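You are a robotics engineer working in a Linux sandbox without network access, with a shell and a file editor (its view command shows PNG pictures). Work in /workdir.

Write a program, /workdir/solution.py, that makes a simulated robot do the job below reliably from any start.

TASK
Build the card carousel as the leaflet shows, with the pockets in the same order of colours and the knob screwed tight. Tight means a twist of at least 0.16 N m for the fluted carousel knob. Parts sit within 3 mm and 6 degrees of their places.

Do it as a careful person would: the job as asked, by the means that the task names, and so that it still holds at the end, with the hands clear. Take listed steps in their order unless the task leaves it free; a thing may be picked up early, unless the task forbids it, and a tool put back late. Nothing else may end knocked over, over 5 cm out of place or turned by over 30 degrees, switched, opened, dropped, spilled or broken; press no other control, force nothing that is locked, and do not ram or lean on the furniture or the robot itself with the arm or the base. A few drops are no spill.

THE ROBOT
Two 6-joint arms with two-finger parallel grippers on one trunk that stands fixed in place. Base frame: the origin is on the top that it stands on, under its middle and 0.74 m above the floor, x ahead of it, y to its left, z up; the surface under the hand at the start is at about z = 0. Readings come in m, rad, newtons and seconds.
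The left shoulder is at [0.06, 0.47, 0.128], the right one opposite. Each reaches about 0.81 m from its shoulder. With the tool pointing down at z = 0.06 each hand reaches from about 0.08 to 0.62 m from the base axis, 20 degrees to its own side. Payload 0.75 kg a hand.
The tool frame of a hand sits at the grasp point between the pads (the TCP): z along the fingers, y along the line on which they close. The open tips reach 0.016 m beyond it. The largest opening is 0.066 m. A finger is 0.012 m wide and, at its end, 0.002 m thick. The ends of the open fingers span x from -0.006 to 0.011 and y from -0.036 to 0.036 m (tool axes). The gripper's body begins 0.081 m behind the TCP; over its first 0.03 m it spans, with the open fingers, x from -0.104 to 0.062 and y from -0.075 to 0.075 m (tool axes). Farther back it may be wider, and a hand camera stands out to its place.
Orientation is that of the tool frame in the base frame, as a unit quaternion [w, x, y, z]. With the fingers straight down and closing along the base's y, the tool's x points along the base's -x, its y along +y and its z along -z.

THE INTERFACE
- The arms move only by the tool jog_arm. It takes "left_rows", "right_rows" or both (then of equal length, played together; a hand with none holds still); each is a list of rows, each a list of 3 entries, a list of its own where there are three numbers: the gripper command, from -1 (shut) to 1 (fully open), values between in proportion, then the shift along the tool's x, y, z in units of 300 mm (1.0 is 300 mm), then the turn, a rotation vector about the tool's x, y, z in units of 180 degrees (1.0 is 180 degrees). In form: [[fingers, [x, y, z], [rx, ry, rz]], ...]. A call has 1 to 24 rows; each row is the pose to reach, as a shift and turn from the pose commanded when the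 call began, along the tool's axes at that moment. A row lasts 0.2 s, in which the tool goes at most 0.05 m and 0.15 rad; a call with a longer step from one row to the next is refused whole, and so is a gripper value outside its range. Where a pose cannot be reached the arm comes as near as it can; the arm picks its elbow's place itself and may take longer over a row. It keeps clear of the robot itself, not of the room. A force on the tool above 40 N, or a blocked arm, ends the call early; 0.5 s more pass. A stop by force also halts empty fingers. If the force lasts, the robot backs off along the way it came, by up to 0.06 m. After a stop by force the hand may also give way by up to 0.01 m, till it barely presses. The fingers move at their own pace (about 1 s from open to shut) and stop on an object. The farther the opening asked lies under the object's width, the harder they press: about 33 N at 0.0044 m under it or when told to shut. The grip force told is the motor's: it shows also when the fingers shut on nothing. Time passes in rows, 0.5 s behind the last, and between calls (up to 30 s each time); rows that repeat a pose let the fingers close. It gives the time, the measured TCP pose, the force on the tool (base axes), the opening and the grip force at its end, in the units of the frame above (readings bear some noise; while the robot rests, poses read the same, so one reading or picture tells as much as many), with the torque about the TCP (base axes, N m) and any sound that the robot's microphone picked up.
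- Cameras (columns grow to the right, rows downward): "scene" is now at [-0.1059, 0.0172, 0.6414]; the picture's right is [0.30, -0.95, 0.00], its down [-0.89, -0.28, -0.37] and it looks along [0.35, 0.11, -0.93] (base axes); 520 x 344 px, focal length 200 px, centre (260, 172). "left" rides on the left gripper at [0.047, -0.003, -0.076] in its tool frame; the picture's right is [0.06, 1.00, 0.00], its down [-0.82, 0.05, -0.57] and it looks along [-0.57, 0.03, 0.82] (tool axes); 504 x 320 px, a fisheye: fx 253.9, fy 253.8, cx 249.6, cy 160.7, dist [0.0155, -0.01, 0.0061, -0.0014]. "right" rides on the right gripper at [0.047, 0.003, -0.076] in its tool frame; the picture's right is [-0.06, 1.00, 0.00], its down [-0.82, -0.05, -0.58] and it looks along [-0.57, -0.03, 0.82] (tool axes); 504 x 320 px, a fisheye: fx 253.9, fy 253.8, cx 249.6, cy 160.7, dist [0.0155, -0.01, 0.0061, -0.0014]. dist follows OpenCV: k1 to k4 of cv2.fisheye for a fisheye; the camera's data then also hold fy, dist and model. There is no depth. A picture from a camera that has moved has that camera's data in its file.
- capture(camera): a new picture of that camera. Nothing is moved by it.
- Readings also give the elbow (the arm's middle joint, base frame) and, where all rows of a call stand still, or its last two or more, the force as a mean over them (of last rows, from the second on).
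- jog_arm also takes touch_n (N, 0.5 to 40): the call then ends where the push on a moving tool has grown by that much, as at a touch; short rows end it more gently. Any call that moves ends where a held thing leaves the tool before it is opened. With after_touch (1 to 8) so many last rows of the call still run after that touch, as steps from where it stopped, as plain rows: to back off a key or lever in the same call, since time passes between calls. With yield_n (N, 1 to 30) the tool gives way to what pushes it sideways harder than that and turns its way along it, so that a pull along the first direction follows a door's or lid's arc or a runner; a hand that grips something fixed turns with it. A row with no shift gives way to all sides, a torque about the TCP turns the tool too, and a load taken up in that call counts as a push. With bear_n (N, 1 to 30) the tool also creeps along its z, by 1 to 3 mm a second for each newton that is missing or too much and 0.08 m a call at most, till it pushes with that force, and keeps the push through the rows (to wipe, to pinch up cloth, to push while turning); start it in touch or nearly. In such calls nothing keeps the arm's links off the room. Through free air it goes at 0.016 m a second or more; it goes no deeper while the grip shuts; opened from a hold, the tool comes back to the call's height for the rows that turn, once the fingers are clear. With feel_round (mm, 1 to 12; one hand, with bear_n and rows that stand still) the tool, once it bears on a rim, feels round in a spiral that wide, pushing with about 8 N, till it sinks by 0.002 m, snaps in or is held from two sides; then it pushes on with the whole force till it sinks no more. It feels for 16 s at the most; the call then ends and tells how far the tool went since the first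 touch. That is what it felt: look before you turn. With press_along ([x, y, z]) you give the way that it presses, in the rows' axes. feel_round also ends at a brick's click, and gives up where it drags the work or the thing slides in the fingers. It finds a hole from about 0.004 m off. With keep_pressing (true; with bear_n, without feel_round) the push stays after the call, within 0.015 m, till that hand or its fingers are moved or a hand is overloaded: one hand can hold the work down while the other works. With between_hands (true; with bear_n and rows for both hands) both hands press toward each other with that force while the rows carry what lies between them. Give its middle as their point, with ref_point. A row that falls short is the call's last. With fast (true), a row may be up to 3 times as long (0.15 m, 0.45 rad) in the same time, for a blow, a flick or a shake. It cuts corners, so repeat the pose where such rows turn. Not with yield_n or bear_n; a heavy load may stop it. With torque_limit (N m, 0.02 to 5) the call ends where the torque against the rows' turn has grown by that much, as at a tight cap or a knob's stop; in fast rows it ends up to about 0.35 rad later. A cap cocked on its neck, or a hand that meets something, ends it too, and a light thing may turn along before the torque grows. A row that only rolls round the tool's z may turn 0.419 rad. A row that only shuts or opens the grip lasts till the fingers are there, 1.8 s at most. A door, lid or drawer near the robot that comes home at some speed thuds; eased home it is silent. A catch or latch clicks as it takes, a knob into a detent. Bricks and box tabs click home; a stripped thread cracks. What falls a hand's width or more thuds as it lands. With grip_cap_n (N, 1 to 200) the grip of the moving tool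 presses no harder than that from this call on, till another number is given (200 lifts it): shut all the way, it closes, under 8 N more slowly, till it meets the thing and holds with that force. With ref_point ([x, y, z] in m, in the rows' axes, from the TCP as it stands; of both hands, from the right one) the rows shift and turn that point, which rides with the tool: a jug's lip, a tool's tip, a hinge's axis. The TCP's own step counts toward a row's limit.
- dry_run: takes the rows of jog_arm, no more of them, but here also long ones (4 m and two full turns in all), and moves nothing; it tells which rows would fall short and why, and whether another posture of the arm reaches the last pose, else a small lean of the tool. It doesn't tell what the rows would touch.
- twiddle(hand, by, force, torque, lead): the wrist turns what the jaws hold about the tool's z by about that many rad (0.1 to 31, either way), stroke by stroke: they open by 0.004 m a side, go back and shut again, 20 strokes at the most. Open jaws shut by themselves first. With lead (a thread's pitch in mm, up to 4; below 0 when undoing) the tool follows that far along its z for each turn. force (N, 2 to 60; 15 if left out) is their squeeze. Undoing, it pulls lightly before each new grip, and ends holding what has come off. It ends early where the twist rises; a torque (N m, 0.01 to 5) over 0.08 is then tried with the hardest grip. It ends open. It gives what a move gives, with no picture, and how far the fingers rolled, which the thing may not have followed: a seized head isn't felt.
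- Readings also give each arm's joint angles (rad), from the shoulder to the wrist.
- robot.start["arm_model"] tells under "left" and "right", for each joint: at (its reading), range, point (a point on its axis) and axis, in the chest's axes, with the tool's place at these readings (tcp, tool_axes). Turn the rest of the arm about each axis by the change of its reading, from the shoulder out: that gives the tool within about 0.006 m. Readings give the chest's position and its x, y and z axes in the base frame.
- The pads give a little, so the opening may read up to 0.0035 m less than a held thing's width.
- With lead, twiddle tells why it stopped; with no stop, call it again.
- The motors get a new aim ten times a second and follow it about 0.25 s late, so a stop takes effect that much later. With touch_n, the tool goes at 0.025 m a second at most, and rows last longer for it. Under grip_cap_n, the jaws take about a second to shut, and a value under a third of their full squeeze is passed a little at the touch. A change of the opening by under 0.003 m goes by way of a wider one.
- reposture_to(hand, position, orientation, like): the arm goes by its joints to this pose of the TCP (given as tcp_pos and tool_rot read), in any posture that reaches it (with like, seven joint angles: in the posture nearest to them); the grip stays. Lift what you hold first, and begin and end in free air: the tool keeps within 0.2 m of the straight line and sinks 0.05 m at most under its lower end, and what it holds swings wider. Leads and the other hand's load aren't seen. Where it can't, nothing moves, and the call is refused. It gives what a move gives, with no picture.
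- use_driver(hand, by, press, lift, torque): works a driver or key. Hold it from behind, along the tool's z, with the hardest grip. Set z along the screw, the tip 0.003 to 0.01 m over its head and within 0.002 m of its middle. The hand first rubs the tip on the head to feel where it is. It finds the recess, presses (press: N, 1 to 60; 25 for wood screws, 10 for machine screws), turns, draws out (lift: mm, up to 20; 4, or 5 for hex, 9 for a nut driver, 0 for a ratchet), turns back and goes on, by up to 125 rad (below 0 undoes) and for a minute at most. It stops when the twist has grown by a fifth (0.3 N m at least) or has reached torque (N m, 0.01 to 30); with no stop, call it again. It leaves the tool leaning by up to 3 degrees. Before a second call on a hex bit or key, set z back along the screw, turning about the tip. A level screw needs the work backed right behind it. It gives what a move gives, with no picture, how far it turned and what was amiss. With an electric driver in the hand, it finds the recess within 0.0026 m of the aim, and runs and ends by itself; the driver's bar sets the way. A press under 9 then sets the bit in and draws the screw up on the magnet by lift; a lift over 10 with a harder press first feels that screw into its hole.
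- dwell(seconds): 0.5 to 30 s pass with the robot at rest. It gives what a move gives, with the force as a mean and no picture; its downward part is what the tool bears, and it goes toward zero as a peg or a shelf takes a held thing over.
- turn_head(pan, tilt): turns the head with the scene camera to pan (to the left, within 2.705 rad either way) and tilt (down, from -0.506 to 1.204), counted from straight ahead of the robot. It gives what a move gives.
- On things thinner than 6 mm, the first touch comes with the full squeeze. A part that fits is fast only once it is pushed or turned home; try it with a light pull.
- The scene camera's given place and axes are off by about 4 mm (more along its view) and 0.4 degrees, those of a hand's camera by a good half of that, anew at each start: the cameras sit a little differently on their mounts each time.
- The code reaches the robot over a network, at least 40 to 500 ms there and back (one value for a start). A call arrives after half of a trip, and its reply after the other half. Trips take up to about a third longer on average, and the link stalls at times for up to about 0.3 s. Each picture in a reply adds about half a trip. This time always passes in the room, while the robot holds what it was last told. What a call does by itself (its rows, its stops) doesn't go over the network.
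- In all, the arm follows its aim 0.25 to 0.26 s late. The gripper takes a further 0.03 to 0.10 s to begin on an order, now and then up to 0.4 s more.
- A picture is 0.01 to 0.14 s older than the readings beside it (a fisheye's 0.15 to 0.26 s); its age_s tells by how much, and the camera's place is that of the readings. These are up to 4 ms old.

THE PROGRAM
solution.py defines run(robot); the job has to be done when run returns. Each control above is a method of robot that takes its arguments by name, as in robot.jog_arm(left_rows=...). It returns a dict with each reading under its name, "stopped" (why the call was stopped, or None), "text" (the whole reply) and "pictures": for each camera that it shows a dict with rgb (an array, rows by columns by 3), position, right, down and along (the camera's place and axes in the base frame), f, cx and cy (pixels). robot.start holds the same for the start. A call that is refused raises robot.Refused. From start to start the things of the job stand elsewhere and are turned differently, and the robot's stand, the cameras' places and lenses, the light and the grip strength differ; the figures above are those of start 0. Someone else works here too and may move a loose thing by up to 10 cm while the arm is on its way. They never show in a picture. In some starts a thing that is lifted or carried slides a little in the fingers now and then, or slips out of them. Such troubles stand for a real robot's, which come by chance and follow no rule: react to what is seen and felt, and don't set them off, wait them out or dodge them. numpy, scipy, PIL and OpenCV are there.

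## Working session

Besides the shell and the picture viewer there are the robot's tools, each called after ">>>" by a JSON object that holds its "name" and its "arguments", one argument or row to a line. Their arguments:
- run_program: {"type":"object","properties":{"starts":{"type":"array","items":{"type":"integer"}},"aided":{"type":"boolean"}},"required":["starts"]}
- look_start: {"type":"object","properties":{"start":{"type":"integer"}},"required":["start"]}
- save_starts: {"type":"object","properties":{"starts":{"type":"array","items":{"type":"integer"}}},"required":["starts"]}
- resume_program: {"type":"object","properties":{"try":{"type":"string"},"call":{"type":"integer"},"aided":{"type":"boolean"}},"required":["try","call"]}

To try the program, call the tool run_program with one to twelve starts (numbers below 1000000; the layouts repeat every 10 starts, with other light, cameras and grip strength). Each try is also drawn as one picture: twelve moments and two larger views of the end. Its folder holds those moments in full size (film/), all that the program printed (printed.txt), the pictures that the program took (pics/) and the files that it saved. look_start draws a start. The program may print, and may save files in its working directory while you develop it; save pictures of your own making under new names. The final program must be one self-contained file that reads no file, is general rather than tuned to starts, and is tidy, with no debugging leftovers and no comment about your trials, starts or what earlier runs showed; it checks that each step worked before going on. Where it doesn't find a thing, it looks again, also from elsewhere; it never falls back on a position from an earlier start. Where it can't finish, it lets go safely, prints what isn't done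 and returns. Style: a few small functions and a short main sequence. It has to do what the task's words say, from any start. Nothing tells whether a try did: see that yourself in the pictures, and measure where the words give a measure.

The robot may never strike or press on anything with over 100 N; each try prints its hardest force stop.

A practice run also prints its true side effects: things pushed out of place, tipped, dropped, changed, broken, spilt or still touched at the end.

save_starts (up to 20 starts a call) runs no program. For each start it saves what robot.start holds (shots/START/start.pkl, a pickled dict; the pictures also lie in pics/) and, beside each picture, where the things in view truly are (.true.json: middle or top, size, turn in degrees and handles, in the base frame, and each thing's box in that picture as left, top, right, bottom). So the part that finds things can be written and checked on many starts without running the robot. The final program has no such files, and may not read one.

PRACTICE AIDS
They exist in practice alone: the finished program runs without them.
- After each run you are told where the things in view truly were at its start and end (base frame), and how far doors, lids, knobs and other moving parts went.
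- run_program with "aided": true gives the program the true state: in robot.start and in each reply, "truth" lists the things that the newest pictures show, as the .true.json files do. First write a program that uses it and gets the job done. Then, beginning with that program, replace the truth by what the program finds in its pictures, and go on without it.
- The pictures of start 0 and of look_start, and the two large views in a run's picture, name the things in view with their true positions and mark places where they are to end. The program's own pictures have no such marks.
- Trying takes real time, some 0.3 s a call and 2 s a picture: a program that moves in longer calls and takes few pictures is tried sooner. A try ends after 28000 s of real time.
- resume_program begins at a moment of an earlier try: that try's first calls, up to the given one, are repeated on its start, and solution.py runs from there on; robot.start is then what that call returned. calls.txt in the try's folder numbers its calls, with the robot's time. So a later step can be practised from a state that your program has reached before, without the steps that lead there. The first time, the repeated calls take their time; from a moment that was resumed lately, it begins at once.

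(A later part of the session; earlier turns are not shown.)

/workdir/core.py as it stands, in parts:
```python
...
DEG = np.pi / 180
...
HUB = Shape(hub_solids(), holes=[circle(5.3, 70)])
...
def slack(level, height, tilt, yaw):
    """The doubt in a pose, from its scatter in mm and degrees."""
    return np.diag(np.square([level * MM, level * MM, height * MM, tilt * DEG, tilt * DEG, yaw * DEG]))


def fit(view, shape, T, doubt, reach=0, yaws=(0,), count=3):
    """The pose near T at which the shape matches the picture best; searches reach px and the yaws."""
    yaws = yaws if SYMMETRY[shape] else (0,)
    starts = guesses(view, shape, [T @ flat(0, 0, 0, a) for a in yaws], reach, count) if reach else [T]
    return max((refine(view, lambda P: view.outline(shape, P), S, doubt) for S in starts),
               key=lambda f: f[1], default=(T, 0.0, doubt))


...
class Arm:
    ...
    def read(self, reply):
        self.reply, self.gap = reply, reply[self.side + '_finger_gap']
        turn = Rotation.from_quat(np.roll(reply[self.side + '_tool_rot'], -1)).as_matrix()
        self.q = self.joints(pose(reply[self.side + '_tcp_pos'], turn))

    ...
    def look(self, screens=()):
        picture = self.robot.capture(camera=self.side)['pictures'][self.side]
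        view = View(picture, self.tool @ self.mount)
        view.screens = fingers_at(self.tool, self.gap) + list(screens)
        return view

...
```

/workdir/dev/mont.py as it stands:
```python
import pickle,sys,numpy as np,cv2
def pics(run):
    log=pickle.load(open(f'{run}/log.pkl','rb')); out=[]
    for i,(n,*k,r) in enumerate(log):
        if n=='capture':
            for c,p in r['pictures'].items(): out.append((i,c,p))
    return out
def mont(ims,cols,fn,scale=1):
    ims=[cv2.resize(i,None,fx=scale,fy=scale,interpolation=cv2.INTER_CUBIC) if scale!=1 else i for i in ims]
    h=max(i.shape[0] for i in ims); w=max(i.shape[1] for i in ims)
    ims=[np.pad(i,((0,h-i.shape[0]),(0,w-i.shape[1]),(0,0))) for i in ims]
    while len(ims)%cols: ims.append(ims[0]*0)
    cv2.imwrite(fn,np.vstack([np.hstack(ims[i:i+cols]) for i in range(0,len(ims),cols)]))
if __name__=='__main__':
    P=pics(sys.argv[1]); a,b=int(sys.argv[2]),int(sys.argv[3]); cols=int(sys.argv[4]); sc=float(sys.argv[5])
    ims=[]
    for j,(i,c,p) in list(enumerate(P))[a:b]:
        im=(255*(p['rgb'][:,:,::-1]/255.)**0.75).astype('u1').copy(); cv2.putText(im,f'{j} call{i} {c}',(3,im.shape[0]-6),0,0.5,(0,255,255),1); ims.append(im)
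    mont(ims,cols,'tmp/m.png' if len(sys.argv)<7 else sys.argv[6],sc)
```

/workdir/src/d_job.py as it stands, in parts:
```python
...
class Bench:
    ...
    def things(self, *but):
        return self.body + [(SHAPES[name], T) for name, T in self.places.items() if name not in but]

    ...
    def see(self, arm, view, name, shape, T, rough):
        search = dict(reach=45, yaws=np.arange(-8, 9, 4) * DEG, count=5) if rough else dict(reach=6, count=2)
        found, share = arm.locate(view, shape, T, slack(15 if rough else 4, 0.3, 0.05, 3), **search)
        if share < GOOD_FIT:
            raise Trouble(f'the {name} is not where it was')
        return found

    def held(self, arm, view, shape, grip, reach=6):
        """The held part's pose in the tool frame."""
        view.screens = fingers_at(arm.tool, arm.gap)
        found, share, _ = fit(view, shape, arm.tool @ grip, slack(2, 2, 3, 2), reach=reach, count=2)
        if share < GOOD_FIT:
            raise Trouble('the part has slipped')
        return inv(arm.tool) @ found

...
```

```bash
cd /workdir && cat src/a_geometry.py src/b_vision.py
```

```text
"""Builds the card carousel: foot, thrust ring, hub, four pockets, knob.

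Every part has an edge model. The scene camera finds the parts roughly; the hand cameras then
fit the models to both the held part and its seat, and the arm is steered by the difference.
"""
import cv2
import numpy as np
from numpy.linalg import inv, norm
from scipy.spatial.transform import Rotation

MM = 0.001
DEG = np.pi / 180


class Trouble(Exception):
    """A step did not work out."""


# ---------------------------------------------------------------- poses and shapes

def unit(v):
    return v / norm(v, axis=-1, keepdims=True)


def pose(at=(0, 0, 0), turn=(0, 0, 0)):
    """4 x 4 pose from a position and a rotation (vector or matrix)."""
    out = np.eye(4)
    out[:3, :3] = turn if np.ndim(turn) == 2 else Rotation.from_rotvec(turn).as_matrix()
    out[:3, 3] = at
    return out


def flat(x, y, z=0.0, yaw=0.0):
    return pose((x, y, z), (0, 0, yaw))


def raised(T, height):
    return flat(0, 0, height) @ T


def carry(T, points):
    return points @ T[:3, :3].T + T[:3, 3]


def rotvec(T):
    return Rotation.from_matrix(T[:3, :3]).as_rotvec()


def twist(T):
    return np.r_[T[:3, 3], rotvec(T)]


def yaw_of(T):
    return np.arctan2(T[1, 0], T[0, 0])


def wrap(angle, period=2 * np.pi):
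    return (angle + period / 2) % period - period / 2


def levelling(T):
    """The smallest rotation that stands T's z axis upright."""
    axis = np.cross(T[:3, 2], (0, 0, 1))
    return pose(turn=axis * np.arctan2(norm(axis), T[2, 2]) / (norm(axis) + 1e-12))[:3, :3]


def rect(x0, x1, y0, y1, z):
    return np.array([(x0, y0, z), (x1, y0, z), (x1, y1, z), (x0, y1, z)], float)


def circle(r, z, n=40):
    a = np.arange(n) * 2 * np.pi / n
    return np.c_[r * np.cos(a), r * np.sin(a), np.full(n, z)]


def box(x0, x1, y0, y1, z0, z1):
    return np.array([rect(x0, x1, y0, y1, z0), rect(x0, x1, y0, y1, z1)])


def cone(r0, z0, r1, z1, n=40):
    return np.array([circle(r0, z0, n), circle(r1, z1, n)])


def slab(x0, x1, outline):
    return np.array([[(x, y, z) for y, z in outline] for x in (x0, x1)], float)


class Shape:
    """Convex solids (two parallel outlines each, in mm), with points along their edges."""

    def __init__(self, solids, holes=(), spacing=2.0):
        self.faces, edges = [], []
        for a, b in (solid * MM for solid in solids):
            a2, b2, n = np.roll(a, -1, 0), np.roll(b, -1, 0), len(a)
            cap = np.cross(a[1] - a[0], a[2] - a[0])
            normals, on = unit(np.vstack([np.cross(a2 - a, b - a), cap, cap])), np.vstack([a, a[0], b[0]])
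            normals *= np.sign(((on - (a + b).mean(0) / 2) * normals).sum(1))[:, None]
            self.faces.append((normals, (normals * on).sum(1)))
            for i in range(n):
                edges += [(a[i], a2[i], normals[i], normals[n]), (b[i], b2[i], normals[i], normals[n + 1]),
                          (a[i], b[i], normals[i], normals[i - 1])]
        rims = [(p, q, (0, 0, 1), (0, 0, 0)) for h in holes for p, q in zip(h * MM, np.roll(h * MM, -1, 0))]
        start, end, left, right = np.array(edges + rims).transpose(1, 0, 2)
        length = norm(end - start, axis=1)
        count = np.maximum(1, np.round(length / (spacing * MM))).astype(int)
        e = np.repeat(np.arange(len(count)), count)
        part = np.concatenate([(np.arange(k) + 0.5) / k for k in count])
        points, along = start[e] + (end - start)[e] * part[:, None], unit(end - start)[e]
        sharp = (left * right).sum(1)[e] < 0.9
        # Probe round each edge point, to drop the seams where two solids join flush.
        a = (np.arange(16)[:, None, None] + 0.5) * np.pi / 8
        probes = points + 0.3 * MM * (np.cos(a) * left[e] + np.sin(a) * np.cross(along, left[e]))
        buried = (self.distance(probes) < 1e-7).sum(0)
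        first = np.isin(np.arange(len(e)), np.unique(np.round(points * 2000), axis=0, return_index=True)[1])
        keep = (e >= len(edges)) | np.where(sharp, first & (buried != 8) & (buried < 15), buried <= 8)
        self.points, self.along, self.sharp = points[keep], along[keep], sharp[keep]
        self.left, self.right, self.step = left[e][keep], right[e][keep], (length / count)[e][keep]

    def distance(self, points):
        return np.min([(points @ normals.T - d).max(-1) for normals, d in self.faces], axis=0)

    def hides(self, eye, points, margin=-0.1 * MM):
        """Which points cannot be seen from the eye for this shape, grown by the margin."""
        rays, hidden = points - eye, np.zeros(len(points), bool)
        for normals, d in self.faces:
            slope = rays @ normals.T + 1e-12
            t = (d + margin - normals @ eye) / slope
            hidden |= np.where(slope < 0, t, 0).max(1).clip(0) < np.where(slope > 0, t, 1).min(1).clip(max=0.998)
        return hidden

    def seen_from(self, eye):
        left, right = (((eye - self.points) * n).sum(1) > 0 for n in (self.left, self.right))
        i = np.flatnonzero(np.where(self.sharp, left | right, left != right))
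        return i[~self.hides(eye, self.points[i])]


# ---------------------------------------------------------------- the kit and the robot's body

def hub_solids():
    arm = [box(10, 20.4, -5.7, 5.7, 0, 7.4), box(20.4, 64, -12.5, 12.5, 0, 7.4),
           slab(46.1, 49.7, [(-9.7, 7.4), (9.7, 7.4), (9.7, 35), (7, 39.2), (-7, 39.2), (-9.7, 35)])]
    return [cone(11.8, 0, 11.8, 70)] + [carry(flat(0, 0, 0, k * 90 * DEG), s) for k in range(4) for s in arm]


def pocket_solids():
    end = [(-6.6, 0), (17.1, 0), (17.1, 27.7), (-6.6, 44.6)]
    return [box(-48, 48, -8.7, -6.6, 0, 50), box(-45.9, 45.9, 15, 17.1, 0, 27.7), box(-45.9, 45.9, -6.6, 15, 0, 2),
            slab(-48, -45.9, end), slab(45.9, 48, end), box(-13.3, 13.3, -16.8, -14.2, 0, 33.5),
            box(-13.3, -10.8, -14.2, -8.7, 0, 33.5), box(10.8, 13.3, -14.2, -8.7, 0, 33.5)]


def foot_solids():
    return [cone(66, 0, 66, 9.2, 90), cone(66, 9.2, 18.9, 16, 90), cone(18.9, 16, 16.1, 21.5),
            cone(5, 21.5, 5, 102, 24), cone(3.5, 102, 3.5, 114, 24)]


RING_SEAT, HUB_SEAT, POCKET_SEAT, KNOB_SEAT, POST_TOP, TONGUE_TOP = MM * np.array([21.5, 30, 37.4, 102, 114, 69.2])
POCKET_RADIUS = 59.35 * MM

FOOT = Shape(foot_solids())
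RING = Shape([cone(16, 0, 16, 8.2)], holes=[circle(5.4, 8.2)])
HUB = Shape(hub_solids(), holes=[circle(5.3, 70)])
POCKET = Shape(pocket_solids())
KNOB = Shape([cone(10.7, 0, 10.7, 13), cone(15.4, 13, 15.4, 27)])
STAND = Shape(foot_solids() + [solid + (0, 0, HUB_SEAT / MM) for solid in hub_solids()])
LEAFLET = Shape([slab(-210, 210, [(-96, 0), (-95, 0), (38, 265), (37, 265)])], spacing=8)
MAST = Shape([cone(47, 0, 47, 48, 16), box(-34, 30, -33, 33, 48, 115),
              np.array([circle(21, 115, 8) - (5, 0, 0), circle(21, 560, 8) - (180, 0, 0)])], spacing=20)
ARM_BASE = Shape([cone(108, 0, 108, 18, 8), cone(72, 18, 72, 85, 12), cone(60, 85, 60, 160, 12),
                  box(-205, 0, -50, 50, 0, 55)], spacing=20)
FINGER = Shape([np.array([rect(-1.5, 8.8, 0, 0.1, 16.4), rect(-27, 24.4, 6.3, 32, -60)]), box(0, 30, 3, 34, -64, -41)],
               spacing=4)
PALM = Shape([box(-30, 35, -75, 75, -130, -81), box(-104, 62, -30, 30, -150, -78)], spacing=10)

FINGER_OUTLINE = MM * np.array([[(17.2, 17.4, -25), (8.8, -0.14, 16.44)], [(8.8, 0, 16.44), (-1.5, 0, 16.44)],
                                [(-1.5, 0, 16.44), (-15.2, 3.43, -25)]])
CAMERA_MOUNT = {'left': pose((0.047, -0.0028, -0.076), (-0.4900, -0.4612, 1.4595)),
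                'right': pose((0.047, 0.0028, -0.076), (-0.4688, -0.4977, 1.5743))}
COLOURS = ('red', 'yellow', 'green', 'blue')
SHAPES = {'leaflet': LEAFLET, 'foot': FOOT, 'ring': RING, 'hub': HUB, 'knob': KNOB, **dict.fromkeys(COLOURS, POCKET)}
SYMMETRY = {FOOT: 0, RING: 0, KNOB: 0, HUB: 90 * DEG, STAND: 90 * DEG, POCKET: 360 * DEG, LEAFLET: 360 * DEG}


def fingers_at(tool, gap):
    return [(FINGER, tool @ np.diag([1, side, 1, 1]) @ flat(0, gap / 2)) for side in (1, -1)]


def clearance(movers, obstacles):
    """The least distance between two lists of (shape, pose)."""
    points = np.vstack([carry(T, shape.points) for shape, T in movers])
    return min(shape.distance(carry(inv(T), points)).min() for shape, T in obstacles)


# ---------------------------------------------------------------- fitting shapes to pictures

class View:
    """A picture, the camera's pose, and the shapes (shape, pose) that may stand in the way."""

    def __init__(self, picture, camera=None):
        self.lens, self.screens = picture, []
        self.told = pose(picture['position'], Rotation.from_matrix(
            np.c_[picture['right'], picture['down'], picture['along']]).as_matrix())
        self.camera = self.told if camera is None else camera
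        self.image = cv2.GaussianBlur(picture['rgb'].astype(np.float32), (0, 0), 0.5)
        smooth = cv2.GaussianBlur(self.image, (0, 0), 1.0)
        self.slopes = [cv2.Sobel(smooth, -1, *d) / 8 for d in ((1, 0), (0, 1))]
        self.size = np.array(self.image.shape[1::-1])

    def project(self, points):
        lens, p = self.lens, carry(inv(self.camera), points)
        if 'dist' in lens:
            r = norm(p[..., :2], axis=-1) + 1e-12
            angle = np.arctan2(r, p[..., 2])
            scale = angle * np.polyval(np.r_[lens['dist'][::-1], 1], angle ** 2) / r
        else:
            scale = 1 / p[..., 2].clip(1e-3)
        return p[..., :2] * scale[..., None] * (lens['f'], lens.get('fy', lens['f'])) + (lens['cx'], lens['cy'])

    def sample(self, pixels, image=None):
        pixels = pixels.astype(np.float32)
        return cv2.remap(self.image if image is None else image, pixels[..., 0], pixels[..., 1],
                         cv2.INTER_CUBIC, borderMode=cv2.BORDER_REPLICATE)

    def shows(self, points, margin=0.8 * MM):
        pixels = self.project(points)
        ok = ((pixels > 3) & (pixels < self.size - 4)).all(1) & (norm(pixels - self.size / 2, axis=1) < 270)
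        for shape, T in self.screens:
            ok[ok] = ~shape.hides(carry(inv(T), self.camera[:3, 3]), carry(inv(T), points[ok]), margin)
        return ok

    def outline(self, shape, T):
        """The visible edge points of a shape: places, pixels, normals in the picture, weights."""
        i = shape.seen_from(carry(inv(T), self.camera[:3, 3]))
        i = i[self.shows(carry(T, shape.points[i]))]
        return self.edge_marks(carry(T, shape.points[i]), shape.along[i] @ T[:3, :3].T * shape.step[i, None])

    def edge_marks(self, points, steps):
        pixels = self.project(points)
        along = (self.project(points + steps / 10) - pixels) * 10
        return points, pixels, unit(along)[:, ::-1] * (1, -1), (norm(along, axis=1) / 3).clip(max=1)

    def edge_offsets(self, pixels, normals, spread):
        """How far along each normal the likeliest edge lies (px), and how strong it is."""
        s = np.arange(-int(2.5 * spread) - 2, int(2.5 * spread) + 2.1, 0.5)
        line = pixels[:, None] + s[:, None] * normals[:, None]
        profile = np.mean([self.sample(line + k * normals[:, None, ::-1] * (1, -1)) for k in (-1, 0, 1)], axis=0)
        slope = norm(profile[:, 2:] - profile[:, :-2], axis=-1)
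        before, here, after, s = slope[:, :-2], slope[:, 1:-1], slope[:, 2:], s[2:-2]
        merit = ((here > before) & (here >= after)) * np.sqrt(here) * np.exp(-0.5 * (s / spread) ** 2)
        best = np.arange(len(pixels)), merit.argmax(1)
        fine = 0.25 * (before - after)[best] / (before - 2 * here + after)[best].clip(max=-1e-6)
        return s[best[1]] + fine.clip(-0.5, 0.5), here[best] * (merit[best] > 0)


def refine(view, marks, T, doubt, spreads=(3, 3, 2, 2, 1.5, 1.2, 1.2, 1.2)):
    """Moves pose T till the edge marks(T) lie on the picture's edges.

    The doubt is the covariance of T (3 shifts, 3 turns, in its own axes).
    Returns the pose, the share of the edges that were found in their places, and the doubt that is left.
    """
    prior, stiffness = T, inv(doubt)
    for spread in spreads:
        points, pixels, normals, weight = marks(T)
        if weight.sum() < 6:
            return T, 0.0, doubt
        offset, strength = view.edge_offsets(pixels, normals, spread)
        share = np.average((abs(offset) < 0.9) * (strength / 10).clip(max=1) ** 2, weights=weight)
        weight = weight * (strength / 20).clip(max=1) ** 2 / (1 + (2 * offset / spread) ** 2) ** 2
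        shift = np.stack([((view.project(points + 1e-6 * axis) - pixels) * normals).sum(1) * 1e6
                          for axis in T[:3, :3].T], axis=1)
        J = np.c_[shift, np.cross(carry(inv(T), points), shift)]
        left = inv(J.T * weight @ J + stiffness)
        step = left @ (J.T @ (weight * offset) + stiffness @ twist(inv(T) @ prior))
        T = T @ pose(step[:3], step[3:])
    return T, share, left


def guesses(view, shape, poses, reach, count):
    """Slides each pose's outline over the picture by up to reach px; returns the best poses."""
    stride = 1 if reach < 12 else 2
    shifts = np.mgrid[-reach:reach + 1:stride, -reach:reach + 1:stride].reshape(2, -1).T
    found = []
    for T in poses:
        points, pixels, normals, weight = view.outline(shape, T)
        if weight.sum() < 6:
            continue
        i = np.arange(0, len(points), len(points) // 250 + 1)
        u, v = (pixels[i].round().astype(int) + shifts[:, None]).clip(0, view.size - 1).transpose(2, 0, 1)
        slope = norm(view.slopes[0][v, u] * normals[i, :1] + view.slopes[1][v, u] * normals[i, 1:], axis=-1)
        score = np.sqrt(slope.clip(max=25)) @ weight[i] / weight[i].sum()
        middle = points.mean(0)
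        per_metre = (view.project(middle + MM * np.eye(3)[:2]) - view.project(middle)).T / MM
        for _ in range(count):
            k = score.argmax()
            found.append((score[k], flat(*np.linalg.solve(per_metre, shifts[k])) @ T))
            score[norm(shifts - shifts[k], axis=1) < 4] = 0
    return [T for _, T in sorted(found, key=lambda f: -f[0])[:count]]


def slack(level, height, tilt, yaw):
    """The doubt in a pose, from its scatter in mm and degrees."""
    return np.diag(np.square([level * MM, level * MM, height * MM, tilt * DEG, tilt * DEG, yaw * DEG]))


def fit(view, shape, T, doubt, reach=0, yaws=(0,), count=3):
    """The pose near T at which the shape matches the picture best; searches reach px and the yaws."""
    yaws = yaws if SYMMETRY[shape] else (0,)
    starts = guesses(view, shape, [T @ flat(0, 0, 0, a) for a in yaws], reach, count) if reach else [T]
    return max((refine(view, lambda P: view.outline(shape, P), S, doubt) for S in starts),
               key=lambda f: f[1], default=(T, 0.0, doubt))


def find_mount(picture, side, gap):
    """Where the hand's camera truly sits in the tool frame, from the outline of the open fingers."""
    view, part = View(picture, CAMERA_MOUNT[side]), np.linspace(0.06, 0.94, 16)[:, None, None]
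    start, end = FINGER_OUTLINE.transpose(1, 0, 2) + (0, gap / 2, 0)
    points = (start + part * (end - start)).reshape(-1, 3)
    steps = np.tile((end - start) / 16, (16, 1))
    points, steps = (carry(inv(view.camera), np.r_[a, a * (1, -1, 1)]) for a in (points, steps))
    steps -= inv(view.camera)[:3, 3]
    nominal = view.camera
    marks = lambda T: view.edge_marks(carry(T, points), steps @ T[:3, :3].T)
    T, share, _ = refine(view, marks, nominal, slack(3, 3, 0.1, 0.1), spreads=[10] * 3 + [5] * 3 + [2] * 3 + [1.2] * 3)
    return nominal @ inv(T) @ nominal, share


# ---------------------------------------------------------------- finding the parts on the table

TABLE_GRID = np.stack(np.meshgrid(np.arange(-0.16, 0.52, 0.004), np.arange(-0.52, 0.52, 0.004), indexing='ij'), -1)
LOOKS = {'foot': (0.066, 0.010), 'ring': (0.016, 0.008), 'hub': (0.05, 0.02), 'knob': (0.016, 0.02),
         **dict.fromkeys(COLOURS, (0.03, 0.025))}  # radius and height of the patch that a part shows
HUES = {'red': 0, 'yellow': 48, 'green': 135, 'blue': 225}
TABLE_COLOUR = np.array([165, 150, 122])
ON_TABLE = slack(20, 0.1, 0.01, 10)


def top_view(view, image, height):
    return view.sample(view.project(np.dstack([TABLE_GRID, np.full(TABLE_GRID.shape[:2], height)])), image)


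def likeness(view, name):
    """0 to 1 for each pixel: has it the part's colour, judged against that of the table?"""
    middle = (abs(TABLE_GRID - (0.13, 0)) < (0.16, 0.3)).all(-1)
    ratio = view.image / np.median(top_view(view, view.image, 0)[middle], axis=0)
    level = ratio.mean(-1)
    hue, saturation, value = cv2.split(cv2.cvtColor((ratio * TABLE_COLOUR).astype(np.float32), cv2.COLOR_RGB2HSV))
    cool = (ratio[..., 2] - ratio[..., 0]) / level.clip(0.2)
    if name in HUES:
        vivid = (saturation - (0.2 if name in ('green', 'blue') else 0.45)) * 6
        score = np.minimum(vivid, 3 - abs(wrap(hue - HUES[name], 360)) / 10) * (value > 15)
    elif name in ('ring', 'leaflet'):
        score = np.minimum((ratio[..., 2] - 1.15) * 5, (level - 1.05) * 8)
    else:
        score = np.minimum(np.maximum((0.7 - level) * 5, (cool - 0.08) * 7), (0.55 - saturation) * 8 + (level < 0.2) * 8)
        score = np.minimum(score, (1.1 - level) * 8)
    return score.clip(0, 1).astype(np.float32)


def find_leaflet(view):
    """The leaflet leans ahead of the robot or behind it: the bright sheet with the right outline."""
    bright = cv2.morphologyEx(likeness(view, 'leaflet'), cv2.MORPH_CLOSE, np.ones((15, 15)))
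    u, v = np.meshgrid(np.arange(-0.225, 0.23, 0.01), np.arange(-0.045, 0.7, 0.03))
    sheet = np.stack([u, 0.133 * v - 0.096, 0.265 * v], -1).reshape(-1, 3)
    inside = ((abs(u) < 0.21) & (v > 0)).ravel()
    tries = [flat(ahead * x, y, 0, (yaw - ahead * 90) * DEG) for ahead in (1, -1) for x in np.arange(0.15, 0.65, 0.015)
             for y in np.arange(-0.25, 0.25, 0.02) for yaw in range(-20, 21, 5)]

    def contrast(T):
        pixels = view.project(carry(T, sheet))
        seen = ((pixels > 0) & (pixels < view.size)).all(1)
        values = view.sample(pixels[None], bright)[0] * seen
        return values[inside].mean() - values[~inside].mean()

    return fit(view, LEAFLET, max(tries, key=contrast), ON_TABLE, 8, np.arange(-4, 5, 2) * DEG)[0]


def colour_match(view, like, shape, T):
    """How much more of the part's colour lies inside its outline than round it."""
    eye, middle = view.camera[:3, 3], carry(T, shape.points.mean(0))
    across = np.mgrid[-1:1:41j, -1:1:41j].reshape(2, -1).T @ view.camera[:3, :2].T
    spots = middle + 1.6 * abs(shape.points).max() * across
    inside = shape.hides(carry(inv(T), eye), carry(inv(T), 2 * spots - eye))
    around = (cv2.dilate(inside.reshape(41, 41).astype(np.uint8), np.ones((5, 5))).ravel() > 0) & ~inside
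    values = view.sample(view.project(spots)[None], like)[0] * view.shows(spots)
    return values[inside].mean() - values[around].mean()


def find_part(view, name):
    """Looks for a loose part in a scene picture: patches of its colour, checked against its shape."""
    (radius, height), shape, like = LOOKS[name], SHAPES[name], likeness(view, name)
    spots = np.c_[TABLE_GRID.reshape(-1, 2), np.full(TABLE_GRID.size // 2, height)]
    patch = top_view(view, like, height)
    tinted = np.flatnonzero(patch > 0.05)
    patch.flat[tinted] *= view.shows(spots[tinted], 8 * MM)
    blur = lambda r: cv2.GaussianBlur(patch, (0, 0), r / 0.004)
    response = blur(0.6 * radius) - blur(1.3 * radius)
    peaks = np.flatnonzero((response == cv2.dilate(response, np.ones((9, 9)))) & (response > 0.06))
    yaws = np.arange(0, SYMMETRY[shape] + 1e-3, 10 * DEG)
    best, merit = None, 0.3
    for k in sorted(peaks, key=lambda k: -response.flat[k])[:6]:
        T, share, _ = fit(view, shape, flat(*spots[k, :2]), ON_TABLE, 7, yaws, count=5)
        score = share * colour_match(view, like, shape, T)
        if score > merit:
            best, merit = T, score
        if merit > 0.6:
            break
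    return best
```

```bash
cd /workdir && cat src/c_arm.py src/d_job.py
```

```text
# ---------------------------------------------------------------- the arms

JOINTS = [0, 1, 3, 4, 5, 6]  # the third entry of the joint readings is not a joint
UPPER_ARM, FOREARM, WRIST = np.array([0.06, 0, 0.3]), 0.3, 0.1997
DOWN = pose(turn=(0, np.pi, 0))
GOOD_FIT = 0.5


def lead(q, way):
    """How far each joint must be aimed beyond q, against the arm's weight and, going this way, its friction."""
    reach = 0.306 * np.sin(q[1] + 0.2) + FOREARM * np.sin(q[1] + q[2])
    return np.array([0, 3 - 56 * reach, -6, 0, 0, 0]) / 1000 + way * np.array([2, 4 + 35 * reach, 8, 1.5, 3, 2]) / 1000


class Arm:
    """One arm. Its joints are soft, stick, and read wrong by a degree or two; it learns all three."""

    def __init__(self, robot, side):
        self.robot, self.side = robot, side
        model = robot.start['arm_model'][side]
        self.shoulder = np.add(model['point'][1], robot.start['chest position'])
        self.limits = np.array(model['range'])[JOINTS].T
        self.trim = np.zeros(6)
        self.error, self.error_doubt = np.zeros(6), np.eye(6) * (1.5 * DEG) ** 2
        self.mount, self.grip, self.aim = CAMERA_MOUNT[side], 1.0, None
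        self.read(robot.start)

    def read(self, reply):
        self.reply, self.gap = reply, reply[self.side + '_finger_gap']
        turn = Rotation.from_quat(np.roll(reply[self.side + '_tool_rot'], -1)).as_matrix()
        self.q = self.joints(pose(reply[self.side + '_tcp_pos'], turn))

    def forward(self, q):
        return (pose(self.shoulder, (0, 0, q[0])) @ pose(turn=(0, q[1], 0)) @ pose(UPPER_ARM, (0, q[2], 0))
                @ pose((0, 0, FOREARM), (0, 0, q[3])) @ pose(turn=(0, q[4], 0)) @ pose((0, 0, WRIST), (0, 0, q[5])))

    def joints(self, T):
        """The joint angles for a tool pose, elbow up; None where it is out of reach."""
        x, y, z = carry(T, np.array([0, 0, -WRIST])) - self.shoulder
        upper, far, bend = norm(UPPER_ARM), norm([x, y, z]), np.arctan2(UPPER_ARM[0], UPPER_ARM[2])
        if far > upper + FOREARM - 0.004:
            return None
        slope, waist = np.arctan2(np.hypot(x, y), z), np.arctan2(y, x)
        shoulder = slope - np.arccos((upper ** 2 + far ** 2 - FOREARM ** 2) / (2 * upper * far)) - bend
        fore = slope + np.arccos((FOREARM ** 2 + far ** 2 - upper ** 2) / (2 * FOREARM * far))
        rest = Rotation.from_euler('ZY', (waist, fore)).inv() * Rotation.from_matrix(T[:3, :3])
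        return np.r_[waist, shoulder, fore - shoulder, rest.as_euler('ZYZ')]

    def reserve(self, T):
        """How far the joints are from their limits at a tool pose (rad); below 0 where it is out of reach."""
        q = self.joints(T)
        return -1 if q is None else min((q - self.limits[0]).min(), (self.limits[1] - q).min())

    def eased(self, T):
        """The pose, leaned outward as far as needed to bring it within easy reach."""
        across = unit(np.cross(T[:3, 3] - self.shoulder, (0, 0, 1)))
        for lean in range(0, 40, 2):
            leaned = pose(T[:3, 3], pose(turn=across * lean * DEG)[:3, :3] @ T[:3, :3])
            if norm(carry(leaned, np.array([0, 0, -WRIST])) - self.shoulder) < 0.59:
                break
        return leaned

    @property
    def tool(self):
        return self.forward(self.q + self.error)

    def settle(self):
        """Aims the arm afresh where it stands; needed after calls that shift the aim by themselves."""
        self.aim = self.forward(self.q + lead(self.q, 0) + self.trim)
        x, y, z, w = Rotation.from_matrix(self.aim[:3, :3]).as_quat().tolist()
        self.read(self.robot.reposture_to(hand=self.side, position=self.aim[:3, 3].tolist(), orientation=[w, x, y, z]))

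    def play_rows(self, aims, **options):
        for i in range(0, len(aims), 24):
            steps = [twist(inv(self.aim) @ aim) for aim in aims[i:i + 24]]
            rows = [[self.grip, (s[:3] / 0.3).tolist(), (s[3:] / np.pi).tolist()] for s in steps]
            self.read(self.robot.jog_arm(**{self.side + '_rows': rows}, **options))
            self.aim = aims[i:i + 24][-1]
            if self.reply['stopped']:
                self.aim = self.forward(self.q)
                raise Trouble(f"the {self.side} arm stopped: {self.reply['stopped']}")

    def sweep(self, q, goal, pace):
        """Joint angles from q to a tool pose, evenly in bearing, reach, height and the tool's turn."""
        if self.reserve(goal) < 0:
            raise Trouble(f'the {self.side} arm cannot reach {goal[:3, 3].round(3)}')
        start, end = self.forward(q), self.joints(goal)
        count = int(max(norm((goal - start)[:3, 3]) / pace, (abs(end - q)[[0, 5]].sum()) / (3 * pace),
                        abs(end - q).max() / (3 * pace))) + 1
        ends = [T[:3, 3] - self.shoulder for T in (start, goal)]
        polar = np.array([(np.arctan2(y, x), np.hypot(x, y), z) for x, y, z in ends])
        path = []
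        for part in np.arange(1, count) / count:
            T, (bearing, reach, height) = self.forward(q + part * (end - q)), np.dot((1 - part, part), polar)
            T[:3, 3] = self.shoulder + (reach * np.cos(bearing), reach * np.sin(bearing), height)
            path.append(self.joints(T) if self.reserve(T) >= 0 else q + part * (end - q))
        return path + [end]

    def move(self, *goals, pace=0.028, free=True):
        """Moves the tool through the goals, leading each joint by its friction. Returns what is lacking."""
        path = [self.q + self.error]
        for goal in goals:
            path += self.sweep(path[-1], goal, pace)
        path = np.array(path) - self.error
        way, aims, end = np.zeros(6), [], path[-1]
        for last, q in zip(path, path[1:]):
            way = np.where(abs(q - last) > 0.0003, np.sign(q - last), way) * (abs(path - self.q).max(0) > 0.001)
            aims.append(self.forward(q + lead(q, way) + self.trim))
        self.play_rows(aims + aims[-1:] * 2 + [self.forward(end + lead(end, 0) + self.trim)])
        self.error_doubt += np.eye(6) * (0.3 * DEG) ** 2 * abs(end - path[0]).sum()
        self.trim += 0.3 * free * abs(way) * (end - self.q).clip(-0.008, 0.008)
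        return goals[-1][:3, 3] - self.tool[:3, 3]

    def centre(self, point, target, tolerance=0.35 * MM):
        """Brings a point that rides with the tool over a target, by small steps of the wrist alone."""
        wrist = np.eye(6)[3:5]
        for _ in range(8):
            place = lambda step: carry(self.forward(self.q + self.error + step), point)[:2]
            miss = target[:2] - place(0)
            if norm(miss) < tolerance:
                break
            step = np.linalg.solve(np.array([place(1e-4 * d) - place(0) for d in wrist]).T * 1e4, miss) @ wrist
            self.play_rows([self.forward(self.joints(self.aim) + step.clip(-0.01, 0.01))] * 2)
        return norm(target[:2] - carry(self.tool, point)[:2])

    def look(self, screens=()):
        picture = self.robot.capture(camera=self.side)['pictures'][self.side]
        view = View(picture, self.tool @ self.mount)
        view.screens = fingers_at(self.tool, self.gap) + list(screens)
        return view

    def locate(self, view, shape, T, doubt, **search):
        """Fits a standing shape. Its seeming tilt and height also tell how wrong the joints read."""
        tool, q = self.tool, self.q + self.error
        J = np.array([twist(inv(T) @ self.forward(q + d) @ inv(tool) @ T) for d in 1e-6 * np.eye(6)]).T * 1e6
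        doubt = doubt + J @ self.error_doubt @ J.T
        found, share, left = fit(view, shape, T, doubt, **search)
        if share > GOOD_FIT:
            gain = -self.error_doubt @ J.T @ inv(doubt)
            self.error = self.error + gain @ twist(inv(T) @ found)
            self.error_doubt -= gain @ (doubt - left) @ gain.T
        return self.tool @ inv(tool) @ found, share

    def fingers(self, gap):
        """Sets the opening (0 grips) and returns the opening reached."""
        self.grip = float(np.clip(gap / 0.033 - 1, -1, 1))
        self.play_rows([self.aim] * 3)
        return self.gap

    def polar(self, bearing, reach, height, roll=0.0):
        """A tool-down pose, given from the shoulder."""
        return flat(*self.shoulder[:2], 0, bearing) @ flat(reach, 0, height, -roll) @ DOWN


# ---------------------------------------------------------------- the bench

PARTS = (*COLOURS, 'foot', 'hub', 'ring', 'knob')
# For each shape: height of the fingertips on it, its width there, the opening to approach with (mm).
GRIPS = {FOOT: (62, 10, 34), RING: (3.5, 32, 50), HUB: (50, 23.6, 44), POCKET: (12, 33.9, 50), KNOB: (4, 30.8, 48)}
TRAVEL_HEIGHT, SWING_REACH = 0.21, 0.26


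def grasp(shape, yaw):
    """The tool's pose on a part. The pads' middle lies beside the roll axis; the knob has to lie on that axis."""
    return flat(0, 0, (GRIPS[shape][0] + 16.4) * MM, yaw) @ DOWN @ flat(0 if shape is KNOB else -3.6 * MM, 0)


def hand_at(tool, gap):
    return fingers_at(tool, gap) + [(PALM, tool)]


def upright(T, height=0.0):
    return flat(*T[:2, 3], height, yaw_of(T))


class Bench:
    """The two arms and where everything stands."""

    def __init__(self, robot):
        self.robot, self.places = robot, {}
        self.arms = [Arm(robot, side) for side in ('left', 'right')]
        self.body = [(MAST, np.eye(4))] + [(ARM_BASE, flat(*arm.shoulder[:2])) for arm in self.arms]

    def things(self, *but):
        return self.body + [(SHAPES[name], T) for name, T in self.places.items() if name not in but]

    def travel(self, arm, goal):
        """Up, in toward the arm's own base, round, out and down."""
        goal = arm.eased(goal)
        start, end = arm.joints(arm.tool), arm.joints(goal)
        if end is None:
            raise Trouble(f'the {arm.side} arm cannot reach {goal[:3, 3].round(3)}')
        high = [arm.eased(raised(T, max(0, TRAVEL_HEIGHT - T[2, 3]))) for T in (arm.tool, goal)]
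        swing = [arm.polar(q[0], SWING_REACH, T[2, 3], q[5]) for q, T in zip((start, end), high)]
        arm.move(high[0], *(swing if abs(start[0] - end[0]) > 0.35 else ()), high[1], goal)

    def park(self, *arms):
        for arm in arms:
            if norm(arm.tool[:2, 3] - arm.shoulder[:2] - (SWING_REACH, 0)) > 0.03:
                self.travel(arm, arm.polar(0, SWING_REACH, 0.26))

    def survey(self, names):
        """Finds loose parts with the scene camera."""
        self.park(*self.arms)
        view = View(self.robot.capture(camera='scene')['pictures']['scene'])
        if 'leaflet' not in self.places:
            view.screens = self.body
            self.places['leaflet'] = find_leaflet(view)
        for name in names:
            self.places.pop(name, None)
        for name in names:
            view.screens = self.things()
            found = find_part(view, name)
            if found is None:
                raise Trouble(f'the {name} is not to be seen')
            self.places[name] = upright(found)

    def rating(self, arm, tool, gap, *but):
        """How good a tool pose is: clear of everything first, then easy for the arm."""
        if arm.reserve(tool) < 0.15:
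            return -1
        return min(0.025, clearance(hand_at(tool, gap), self.things(*but))) - 0.002 * abs(arm.joints(tool)[5])

    def nearest_arm(self, name):
        return min(self.arms, key=lambda arm: norm(arm.shoulder[:2] - self.places[name][:2, 3]))

    def see(self, arm, view, name, shape, T, rough):
        search = dict(reach=45, yaws=np.arange(-8, 9, 4) * DEG, count=5) if rough else dict(reach=6, count=2)
        found, share = arm.locate(view, shape, T, slack(15 if rough else 4, 0.3, 0.05, 3), **search)
        if share < GOOD_FIT:
            raise Trouble(f'the {name} is not where it was')
        return found

    def held(self, arm, view, shape, grip, reach=6):
        """The held part's pose in the tool frame."""
        view.screens = fingers_at(arm.tool, arm.gap)
        found, share, _ = fit(view, shape, arm.tool @ grip, slack(2, 2, 3, 2), reach=reach, count=2)
        if share < GOOD_FIT:
            raise Trouble('the part has slipped')
        return inv(arm.tool) @ found

    def pick(self, arm, name):
        shape = SHAPES[name]
        tips, width, opening = np.array(GRIPS[shape]) * MM
        options = [grasp(shape, a * DEG) for a in range(0, 360, 180 if shape is POCKET else 15)]
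        G = max(options, key=lambda G: self.rating(arm, self.places[name] @ G, opening, name))
        print(name, arm.side, 'rating', round(self.rating(arm, self.places[name] @ G, opening, name), 4))
        above = shape.points[:, 2].max() - tips
        arm.fingers(opening)
        self.travel(arm, raised(self.places[name] @ G, above + 0.05) @ flat(0.02, 0))
        for i, height in enumerate((above + 0.012, max(0.004, above - 0.02), 0)):
            seen = self.see(arm, arm.look(self.things(name)), name, shape, self.places[name], i == 0)
            if not SYMMETRY[shape]:
                seen = seen @ flat(0, 0, 0, yaw_of(self.places[name]) - yaw_of(seen))
            self.places[name] = upright(seen)
            arm.move(arm.eased(raised(seen @ G, height)))
        miss = arm.move(seen @ G)
        arm.centre(np.zeros(3), (seen @ G)[:3, 3], 0.7 * MM)
        grip = inv(arm.tool) @ seen
        gap = arm.fingers(0)
        print('  miss', miss * 1000, 'gap', gap)
        if not -5 * MM < gap - width < 3 * MM:
            raise Trouble(f'the grip on the {name} failed')
        arm.move(raised(arm.tool, 0.02))
        new = self.held(arm, arm.look(), shape, grip)
        print('  in hand', twist(inv(grip) @ new) * 1000)
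        del self.places[name]
        return new

    def insert(self, arm, name, grip, base, offset, entry, steps):
        """base: shape that takes the part; offset: the seat in its frame; entry: height above the seat where they meet."""
        shape, stand = SHAPES[name], self.places['foot']
        turns = range(0, 360, int(SYMMETRY[shape] / DEG + 0.5) or 15)
        offset = max((offset @ flat(0, 0, 0, a * DEG) for a in turns),
                     key=lambda S: self.rating(arm, raised(stand @ S, entry) @ inv(grip), arm.gap, 'foot', 'hub', 'ring'))
        hole = np.array([0, -11.45 * MM if shape is POCKET else 0, 0])
        self.travel(arm, raised(stand @ offset, entry + 0.055) @ inv(grip))
        for i, height in enumerate(steps):
            view = arm.look()
            grip = self.held(arm, view, shape, grip)
            view.screens += [(shape, arm.tool @ grip)] + self.things('foot', 'hub', 'ring')
            seen = self.see(arm, view, 'foot', base, stand, i == 0)
            if not SYMMETRY[base]:
                seen = seen @ flat(0, 0, 0, yaw_of(stand) - yaw_of(seen))
            stand = self.places['foot'] = upright(seen)
            rel = inv(seen @ offset) @ arm.tool @ grip
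            print('  at', (carry(rel, hole) - hole - (0, 0, entry)) * 1000, 'tilt', rotvec(rel) / DEG, 'grip', grip[:3, 3] * 1000, 'foot', stand[:2, 3] * 1000, round(yaw_of(stand) / DEG, 1))
            if height is None:
                break
            goal = raised(seen @ offset, entry + height) @ inv(grip)
            miss = arm.move(arm.eased(goal) if height > 0.01 else goal, free=height > 0, pace=0.028 if height > 0 else 0.008)
            left = arm.centre(carry(grip, hole), carry(seen @ offset, hole)) if 0 < height < 0.01 else 0
            print('    to', height * 1000, 'miss', miss * 1000, 'left', round(left * 1000, 2), 'F', arm.reply[arm.side + '_wrist_force'])
        return stand @ offset

    def stand_cost(self, xy):
        reach = max(norm(xy - arm.shoulder[:2]) for arm in self.arms)
        room = clearance([(FOOT, flat(*xy))], self.things('foot'))
        return (max(0, reach - 0.50) + max(0, 0.18 - xy[0]) + 0.5 * max(0, 0.05 - room) + 10 * max(0, 0.015 - room))

    def shift_foot(self):
        spots = np.mgrid[0.14:0.245:0.01, -0.06:0.065:0.01].reshape(2, -1).T
        best = min(spots, key=self.stand_cost)
        print('foot spot', best * 1000, self.stand_cost(best), self.stand_cost(self.places['foot'][:2, 3]))
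        if self.stand_cost(self.places['foot'][:2, 3]) < self.stand_cost(best) + 0.015:
            return
        arm = self.nearest_arm('foot')
        grip = self.pick(arm, 'foot')
        spot = flat(*best, 0, yaw_of(arm.tool @ grip))
        arm.move(raised(spot, 0.02) @ inv(grip))
        grip = self.held(arm, arm.look(), FOOT, grip)
        print('  put', arm.move(raised(spot, 0.003) @ inv(grip)) * 1000, arm.move(raised(spot, -0.002) @ inv(grip), free=False) * 1000)
        self.release(arm)
        self.places['foot'] = spot

    def release(self, arm):
        arm.fingers(arm.gap + 0.012)
        arm.move(raised(arm.tool, 0.03), arm.eased(raised(arm.tool, max(0.04, 0.17 - arm.tool[2, 3]))))


def run(robot):
    bench = Bench(robot)
    for arm in bench.arms:
        arm.mount = find_mount(robot.start['pictures'][arm.side], arm.side, arm.gap)[0]
        arm.settle()
    robot.turn_head(pan=0, tilt=1.2)
    bench.survey(PARTS)
    bench.shift_foot()
    todo = ['ring', 'hub', 'green', 'blue', 'yellow', 'red', 'knob']
    for name in list(todo):
        bench.survey([n for n in PARTS if n in todo or n == 'foot' and name == 'ring'])
        arm = bench.nearest_arm(name)
        grip = bench.pick(arm, name)
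        if name == 'ring':
            seat = bench.insert(arm, name, grip, FOOT, flat(0, 0, RING_SEAT), POST_TOP - RING_SEAT, MM * np.array([20, 3, -8, -25, -91]))
        elif name == 'hub':
            bench.places['foot'] = flat(*bench.places['foot'][:2, 3], 0, 45 * DEG)
            seat = bench.insert(arm, name, grip, FOOT, flat(0, 0, HUB_SEAT), POST_TOP - HUB_SEAT, MM * np.array([20, 3, -8, -18, -40, -83]))
        elif name == 'knob':
            seat = bench.insert(arm, name, grip, STAND, flat(0, 0, KNOB_SEAT), POST_TOP - KNOB_SEAT, [0.02, 0.003, -0.003, -0.005, None])
            for k in range(3):
                reply = robot.twiddle(hand=arm.side, by=25, force=15, torque=0.2, lead=1.25)
                arm.read(reply)
                print([l for l in reply['text'].split('\n') if not l.startswith(('left_', 'right_', 'chest', 'head'))], arm.tool[:3, 3])
                arm.look()
            arm.grip = 1
            arm.aim = arm.forward(arm.q)
        else:
            k = ['yellow', 'blue', 'green', 'red'].index(name)
            offset = flat(0, 0, POCKET_SEAT, (k - 1) * 90 * DEG) @ flat(0, POCKET_RADIUS)
            seat = bench.insert(arm, name, grip, STAND, offset, TONGUE_TOP - POCKET_SEAT, MM * np.array([20, 3, -4, -12, -22, -31]))
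        arm.look()
        bench.release(arm)
        arm.look()
        bench.places[name] = seat
        todo.remove(name)
    bench.park(*bench.arms)
    robot.capture(camera='scene')
```

```bash
cd /workdir && ls runs runs/010* runs/010*/* | head -60; cat dev/hooks.py dev/show.py dev/devlib.py dev/dev_solution.py build.sh
```

```text
runs/010_start10/calls.txt
runs/010_start10/film.png
runs/010_start10/fits.pkl
runs/010_start10/log.pkl
runs/010_start10/printed.txt
runs/010_start10/solution.py
runs/010_start12/calls.txt
runs/010_start12/film.png
runs/010_start12/fits.pkl
runs/010_start12/log.pkl
runs/010_start12/printed.txt
runs/010_start12/solution.py

runs:
002_start1
003_start0
004_start0
005_start9
006_start0
006_start1
007_start8
009_start10
010_start10
010_start12

runs/010_start10:
calls.txt
film
film.png
fits.pkl
log.pkl
pics
printed.txt
solution.py

runs/010_start10/film:
00_0s.png
01_23s.png
02_36s.png
03_53s.png
04_70s.png
05_80s.png
06_97s.png
07_113s.png
08_136s.png
09_157s.png
10_181s.png
11_206s.png

runs/010_start10/pics:
000_left.json
000_left.png
000_right.json
000_right.png
000_scene.json
000_scene.png
011_scene.json
011_scene.png
017_right.json
017_right.png
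"""dev wrapper: logs calls, records fits with overlays, prints truth errors"""
import sys,pickle,traceback,time,numpy as np,cv2
from devlib import Logged
def wrap_run(core,robot,entry=None):
    np.set_printoptions(precision=1,suppress=True,linewidth=200)
    robot=Logged(robot); fits=[]; fit0=core.fit
    def fit(view,shape,T,doubt,*a,**k):
        out=fit0(view,shape,T,doubt,*a,**k)
        if 'dist' in view.lens:
            idx=[i for i,(n,kk,r) in enumerate(robot.log) if n=='capture' and any(p is view.lens for p in r['pictures'].values())]
            nm=lambda s:[n for n,v in vars(core).items() if v is s and n.isupper()][0]
            fits.append(dict(call=idx[-1] if idx else 0,shape=nm(shape),prior=T,doubt=doubt,args=(a,k),T=out[0],share=out[1],camera=view.camera,
                 screens=[(nm(s),P) for s,P in view.screens],pixels=view.outline(shape,out[0])[1]))
        return out
    core.fit=fit
    try: (entry or core.run)(robot)
    except Exception: print(traceback.format_exc()[-1500:])
    finally:
        core.fit=fit0; robot.save(); pickle.dump(fits,open('fits.pkl','wb'))
"""show.py RUN a b cols scale [crop x0,y0,x1,y1] : pictures a..b (index among pictures) with fit overlays"""
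import sys,pickle,numpy as np,cv2; sys.path.insert(0,'/workdir/dev')
from mont import mont,pics
run=sys.argv[1]; P=pics(run); F=pickle.load(open(run+'/fits.pkl','rb'))
sel=[int(x) for x in sys.argv[2].split(',')] if ',' in sys.argv[2] else range(*map(int,sys.argv[2].split(':')))
cols=int(sys.argv[3]); s=float(sys.argv[4]); crop=[int(x) for x in sys.argv[5].split(',')] if len(sys.argv)>5 else None
ims=[]
for j in sel:
    if j>=len(P): break
    i,c,p=P[j]; im=cv2.resize((255*(p['rgb'][:,:,::-1]/255.)**.75).astype('u1'),None,fx=s,fy=s,interpolation=cv2.INTER_CUBIC); txt=f'{j} c{i}'
    for k,f in enumerate([f for f in F if f['call']==i]):
        if len(sys.argv)<=6:
            for q in f['pixels']: cv2.circle(im,tuple(((q+.5)*s-.5).round().astype(int).tolist()),0,[(0,255,0),(255,0,255),(0,255,255)][k%3],-1)
        txt+=f" {f['shape'][:4]} {f['share']:.2f}"
    if crop and c!='scene': im=np.ascontiguousarray(im[int(crop[1]*s):int(crop[3]*s),int(crop[0]*s):int(crop[2]*s)])
    elif crop: im=cv2.resize(im,(int((crop[2]-crop[0])*s),int((crop[3]-crop[1])*s)))
    cv2.putText(im,txt,(3,im.shape[0]-6),0,0.45,(0,255,255),1); ims.append(im)
mont(ims,cols,'/workdir/tmp/m.png'); print(len(P),'pictures')
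import numpy as np, pickle, os, sys
from scipy.spatial.transform import Rotation as Rot
def quat(q): return Rot.from_quat([q[1],q[2],q[3],q[0]]).as_matrix()
def toquat(R):
    q=Rot.from_matrix(R).as_quat(); return [float(q[3]),*map(float,q[:3])]
def rv(v): return Rot.from_rotvec(v).as_matrix()
def down(yaw,lean=0):
    """camera sits behind, looks toward heading yaw; lean>0 tips the fingers toward the camera side"""
    return rv([0,0,yaw])@np.diag([-1.,1,-1])@rv([0,lean,0])
class Logged:
    def __init__(s,robot):
        s._r=robot; s.start=robot.start; s.Refused=robot.Refused; s.log=[('start',{},robot.start)]
    def __getattr__(s,n):
        def f(**k):
            r=getattr(s._r,n)(**k); s.log.append((n,k,r)); return r
        return f
    def save(s): pickle.dump(s.log,open('log.pkl','wb'))
class Arm:
    def __init__(s,robot,side):
        s.r=robot; s.side=side; s.last=robot.start
        s.p=np.array(robot.start[side+'_tcp_pos']); s.R=quat(robot.start[side+'_tool_rot']); s.g=1
    def read(s): return np.array(s.last[s.side+'_tcp_pos']),quat(s.last[s.side+'_tool_rot'])
    def go(s,p=None,R=None,g=None,step=0.04,hold=2,**k):
        p=s.p if p is None else np.array(p,float); R=s.R if R is None else R
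        if g is not None: s.g=g
        w=Rot.from_matrix(s.R.T@R).as_rotvec()
        n=max(1,int(np.ceil(max(np.linalg.norm(p-s.p)/step,np.linalg.norm(w)/0.14))))
        poses=[(s.p+(p-s.p)*i/n,s.R@rv(w*i/n)) for i in range(1,n+1)]; poses+=poses[-1:]*hold
        for i in range(0,len(poses),20):
            ch=poses[i:i+20]
            rows=[[float(s.g),(s.R.T@(a-s.p)/0.3).tolist(),(Rot.from_matrix(s.R.T@b).as_rotvec()/np.pi).tolist()] for a,b in ch]
            s.last=s.r.jog_arm(**{s.side+'_rows':rows},**k); s.p,s.R=ch[-1]
            if s.last['stopped']:
                print('STOP',s.last['stopped']); s.p,s.R=s.read(); break
        a,b=s.read()
        e=np.linalg.norm(a-s.p)
        if e>0.02: print('far off',a,s.p,s.last['text'][:300])
        return s.last
    def jump(s,p,R):
        s.last=s.r.reposture_to(hand=s.side,position=list(map(float,p)),orientation=toquat(R)); s.p=np.array(p,float); s.R=R
    def snap(s): return s.r.capture(camera=s.side)
import sys; sys.path[:0]=['/workdir/dev','/workdir']
import core,hooks
def run(robot): hooks.wrap_run(core,robot)
cd /workdir; cat src/[a-z]_*.py > core.py
```

View /workdir/start0/pics/000_scene.png

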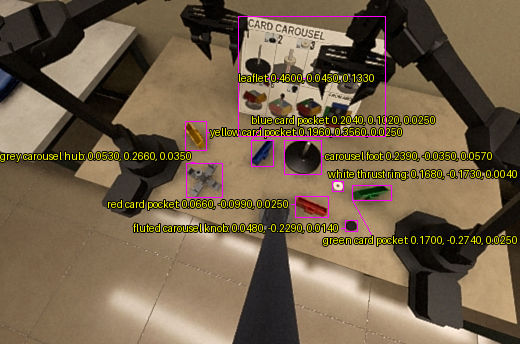

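```bash
cd /workdir && python - <<'E'
import re
s=open('src/d_job.py').read()
s=s.replace("""        found, share, _ = fit(view, shape, arm.tool @ grip, slack(2, 2, 3, 2), reach=reach, count=2)
""","""        found, share, _ = fit(view, shape, arm.tool @ grip, slack(2, 2, 3, 4), reach=reach, count=2,
                              yaws=np.arange(-9, 10, 3) * DEG if shape is HUB else (0,))
""")
s=s.replace("""            view = arm.look()
            grip = self.held(arm, view, shape, grip)
            view.screens += [(shape, arm.tool @ grip)] + self.things('foot', 'hub', 'ring')
            seen = self.see(arm, view, 'foot', base, stand, i == 0)
""","""            view = arm.look()
            try:
                grip = self.held(arm, view, shape, grip)
                view.screens += [(shape, arm.tool @ grip)] + self.things('foot', 'hub', 'ring')
                seen = self.see(arm, view, 'foot', base, stand, i == 0)
            except Trouble as e:
                print('   ', e)
                if i < 2:
                    raise
""")
open('src/d_job.py','w').write(s)
E
sh build.sh; cp dev/dev_solution.py solution.py
```

```text
(no output)
```

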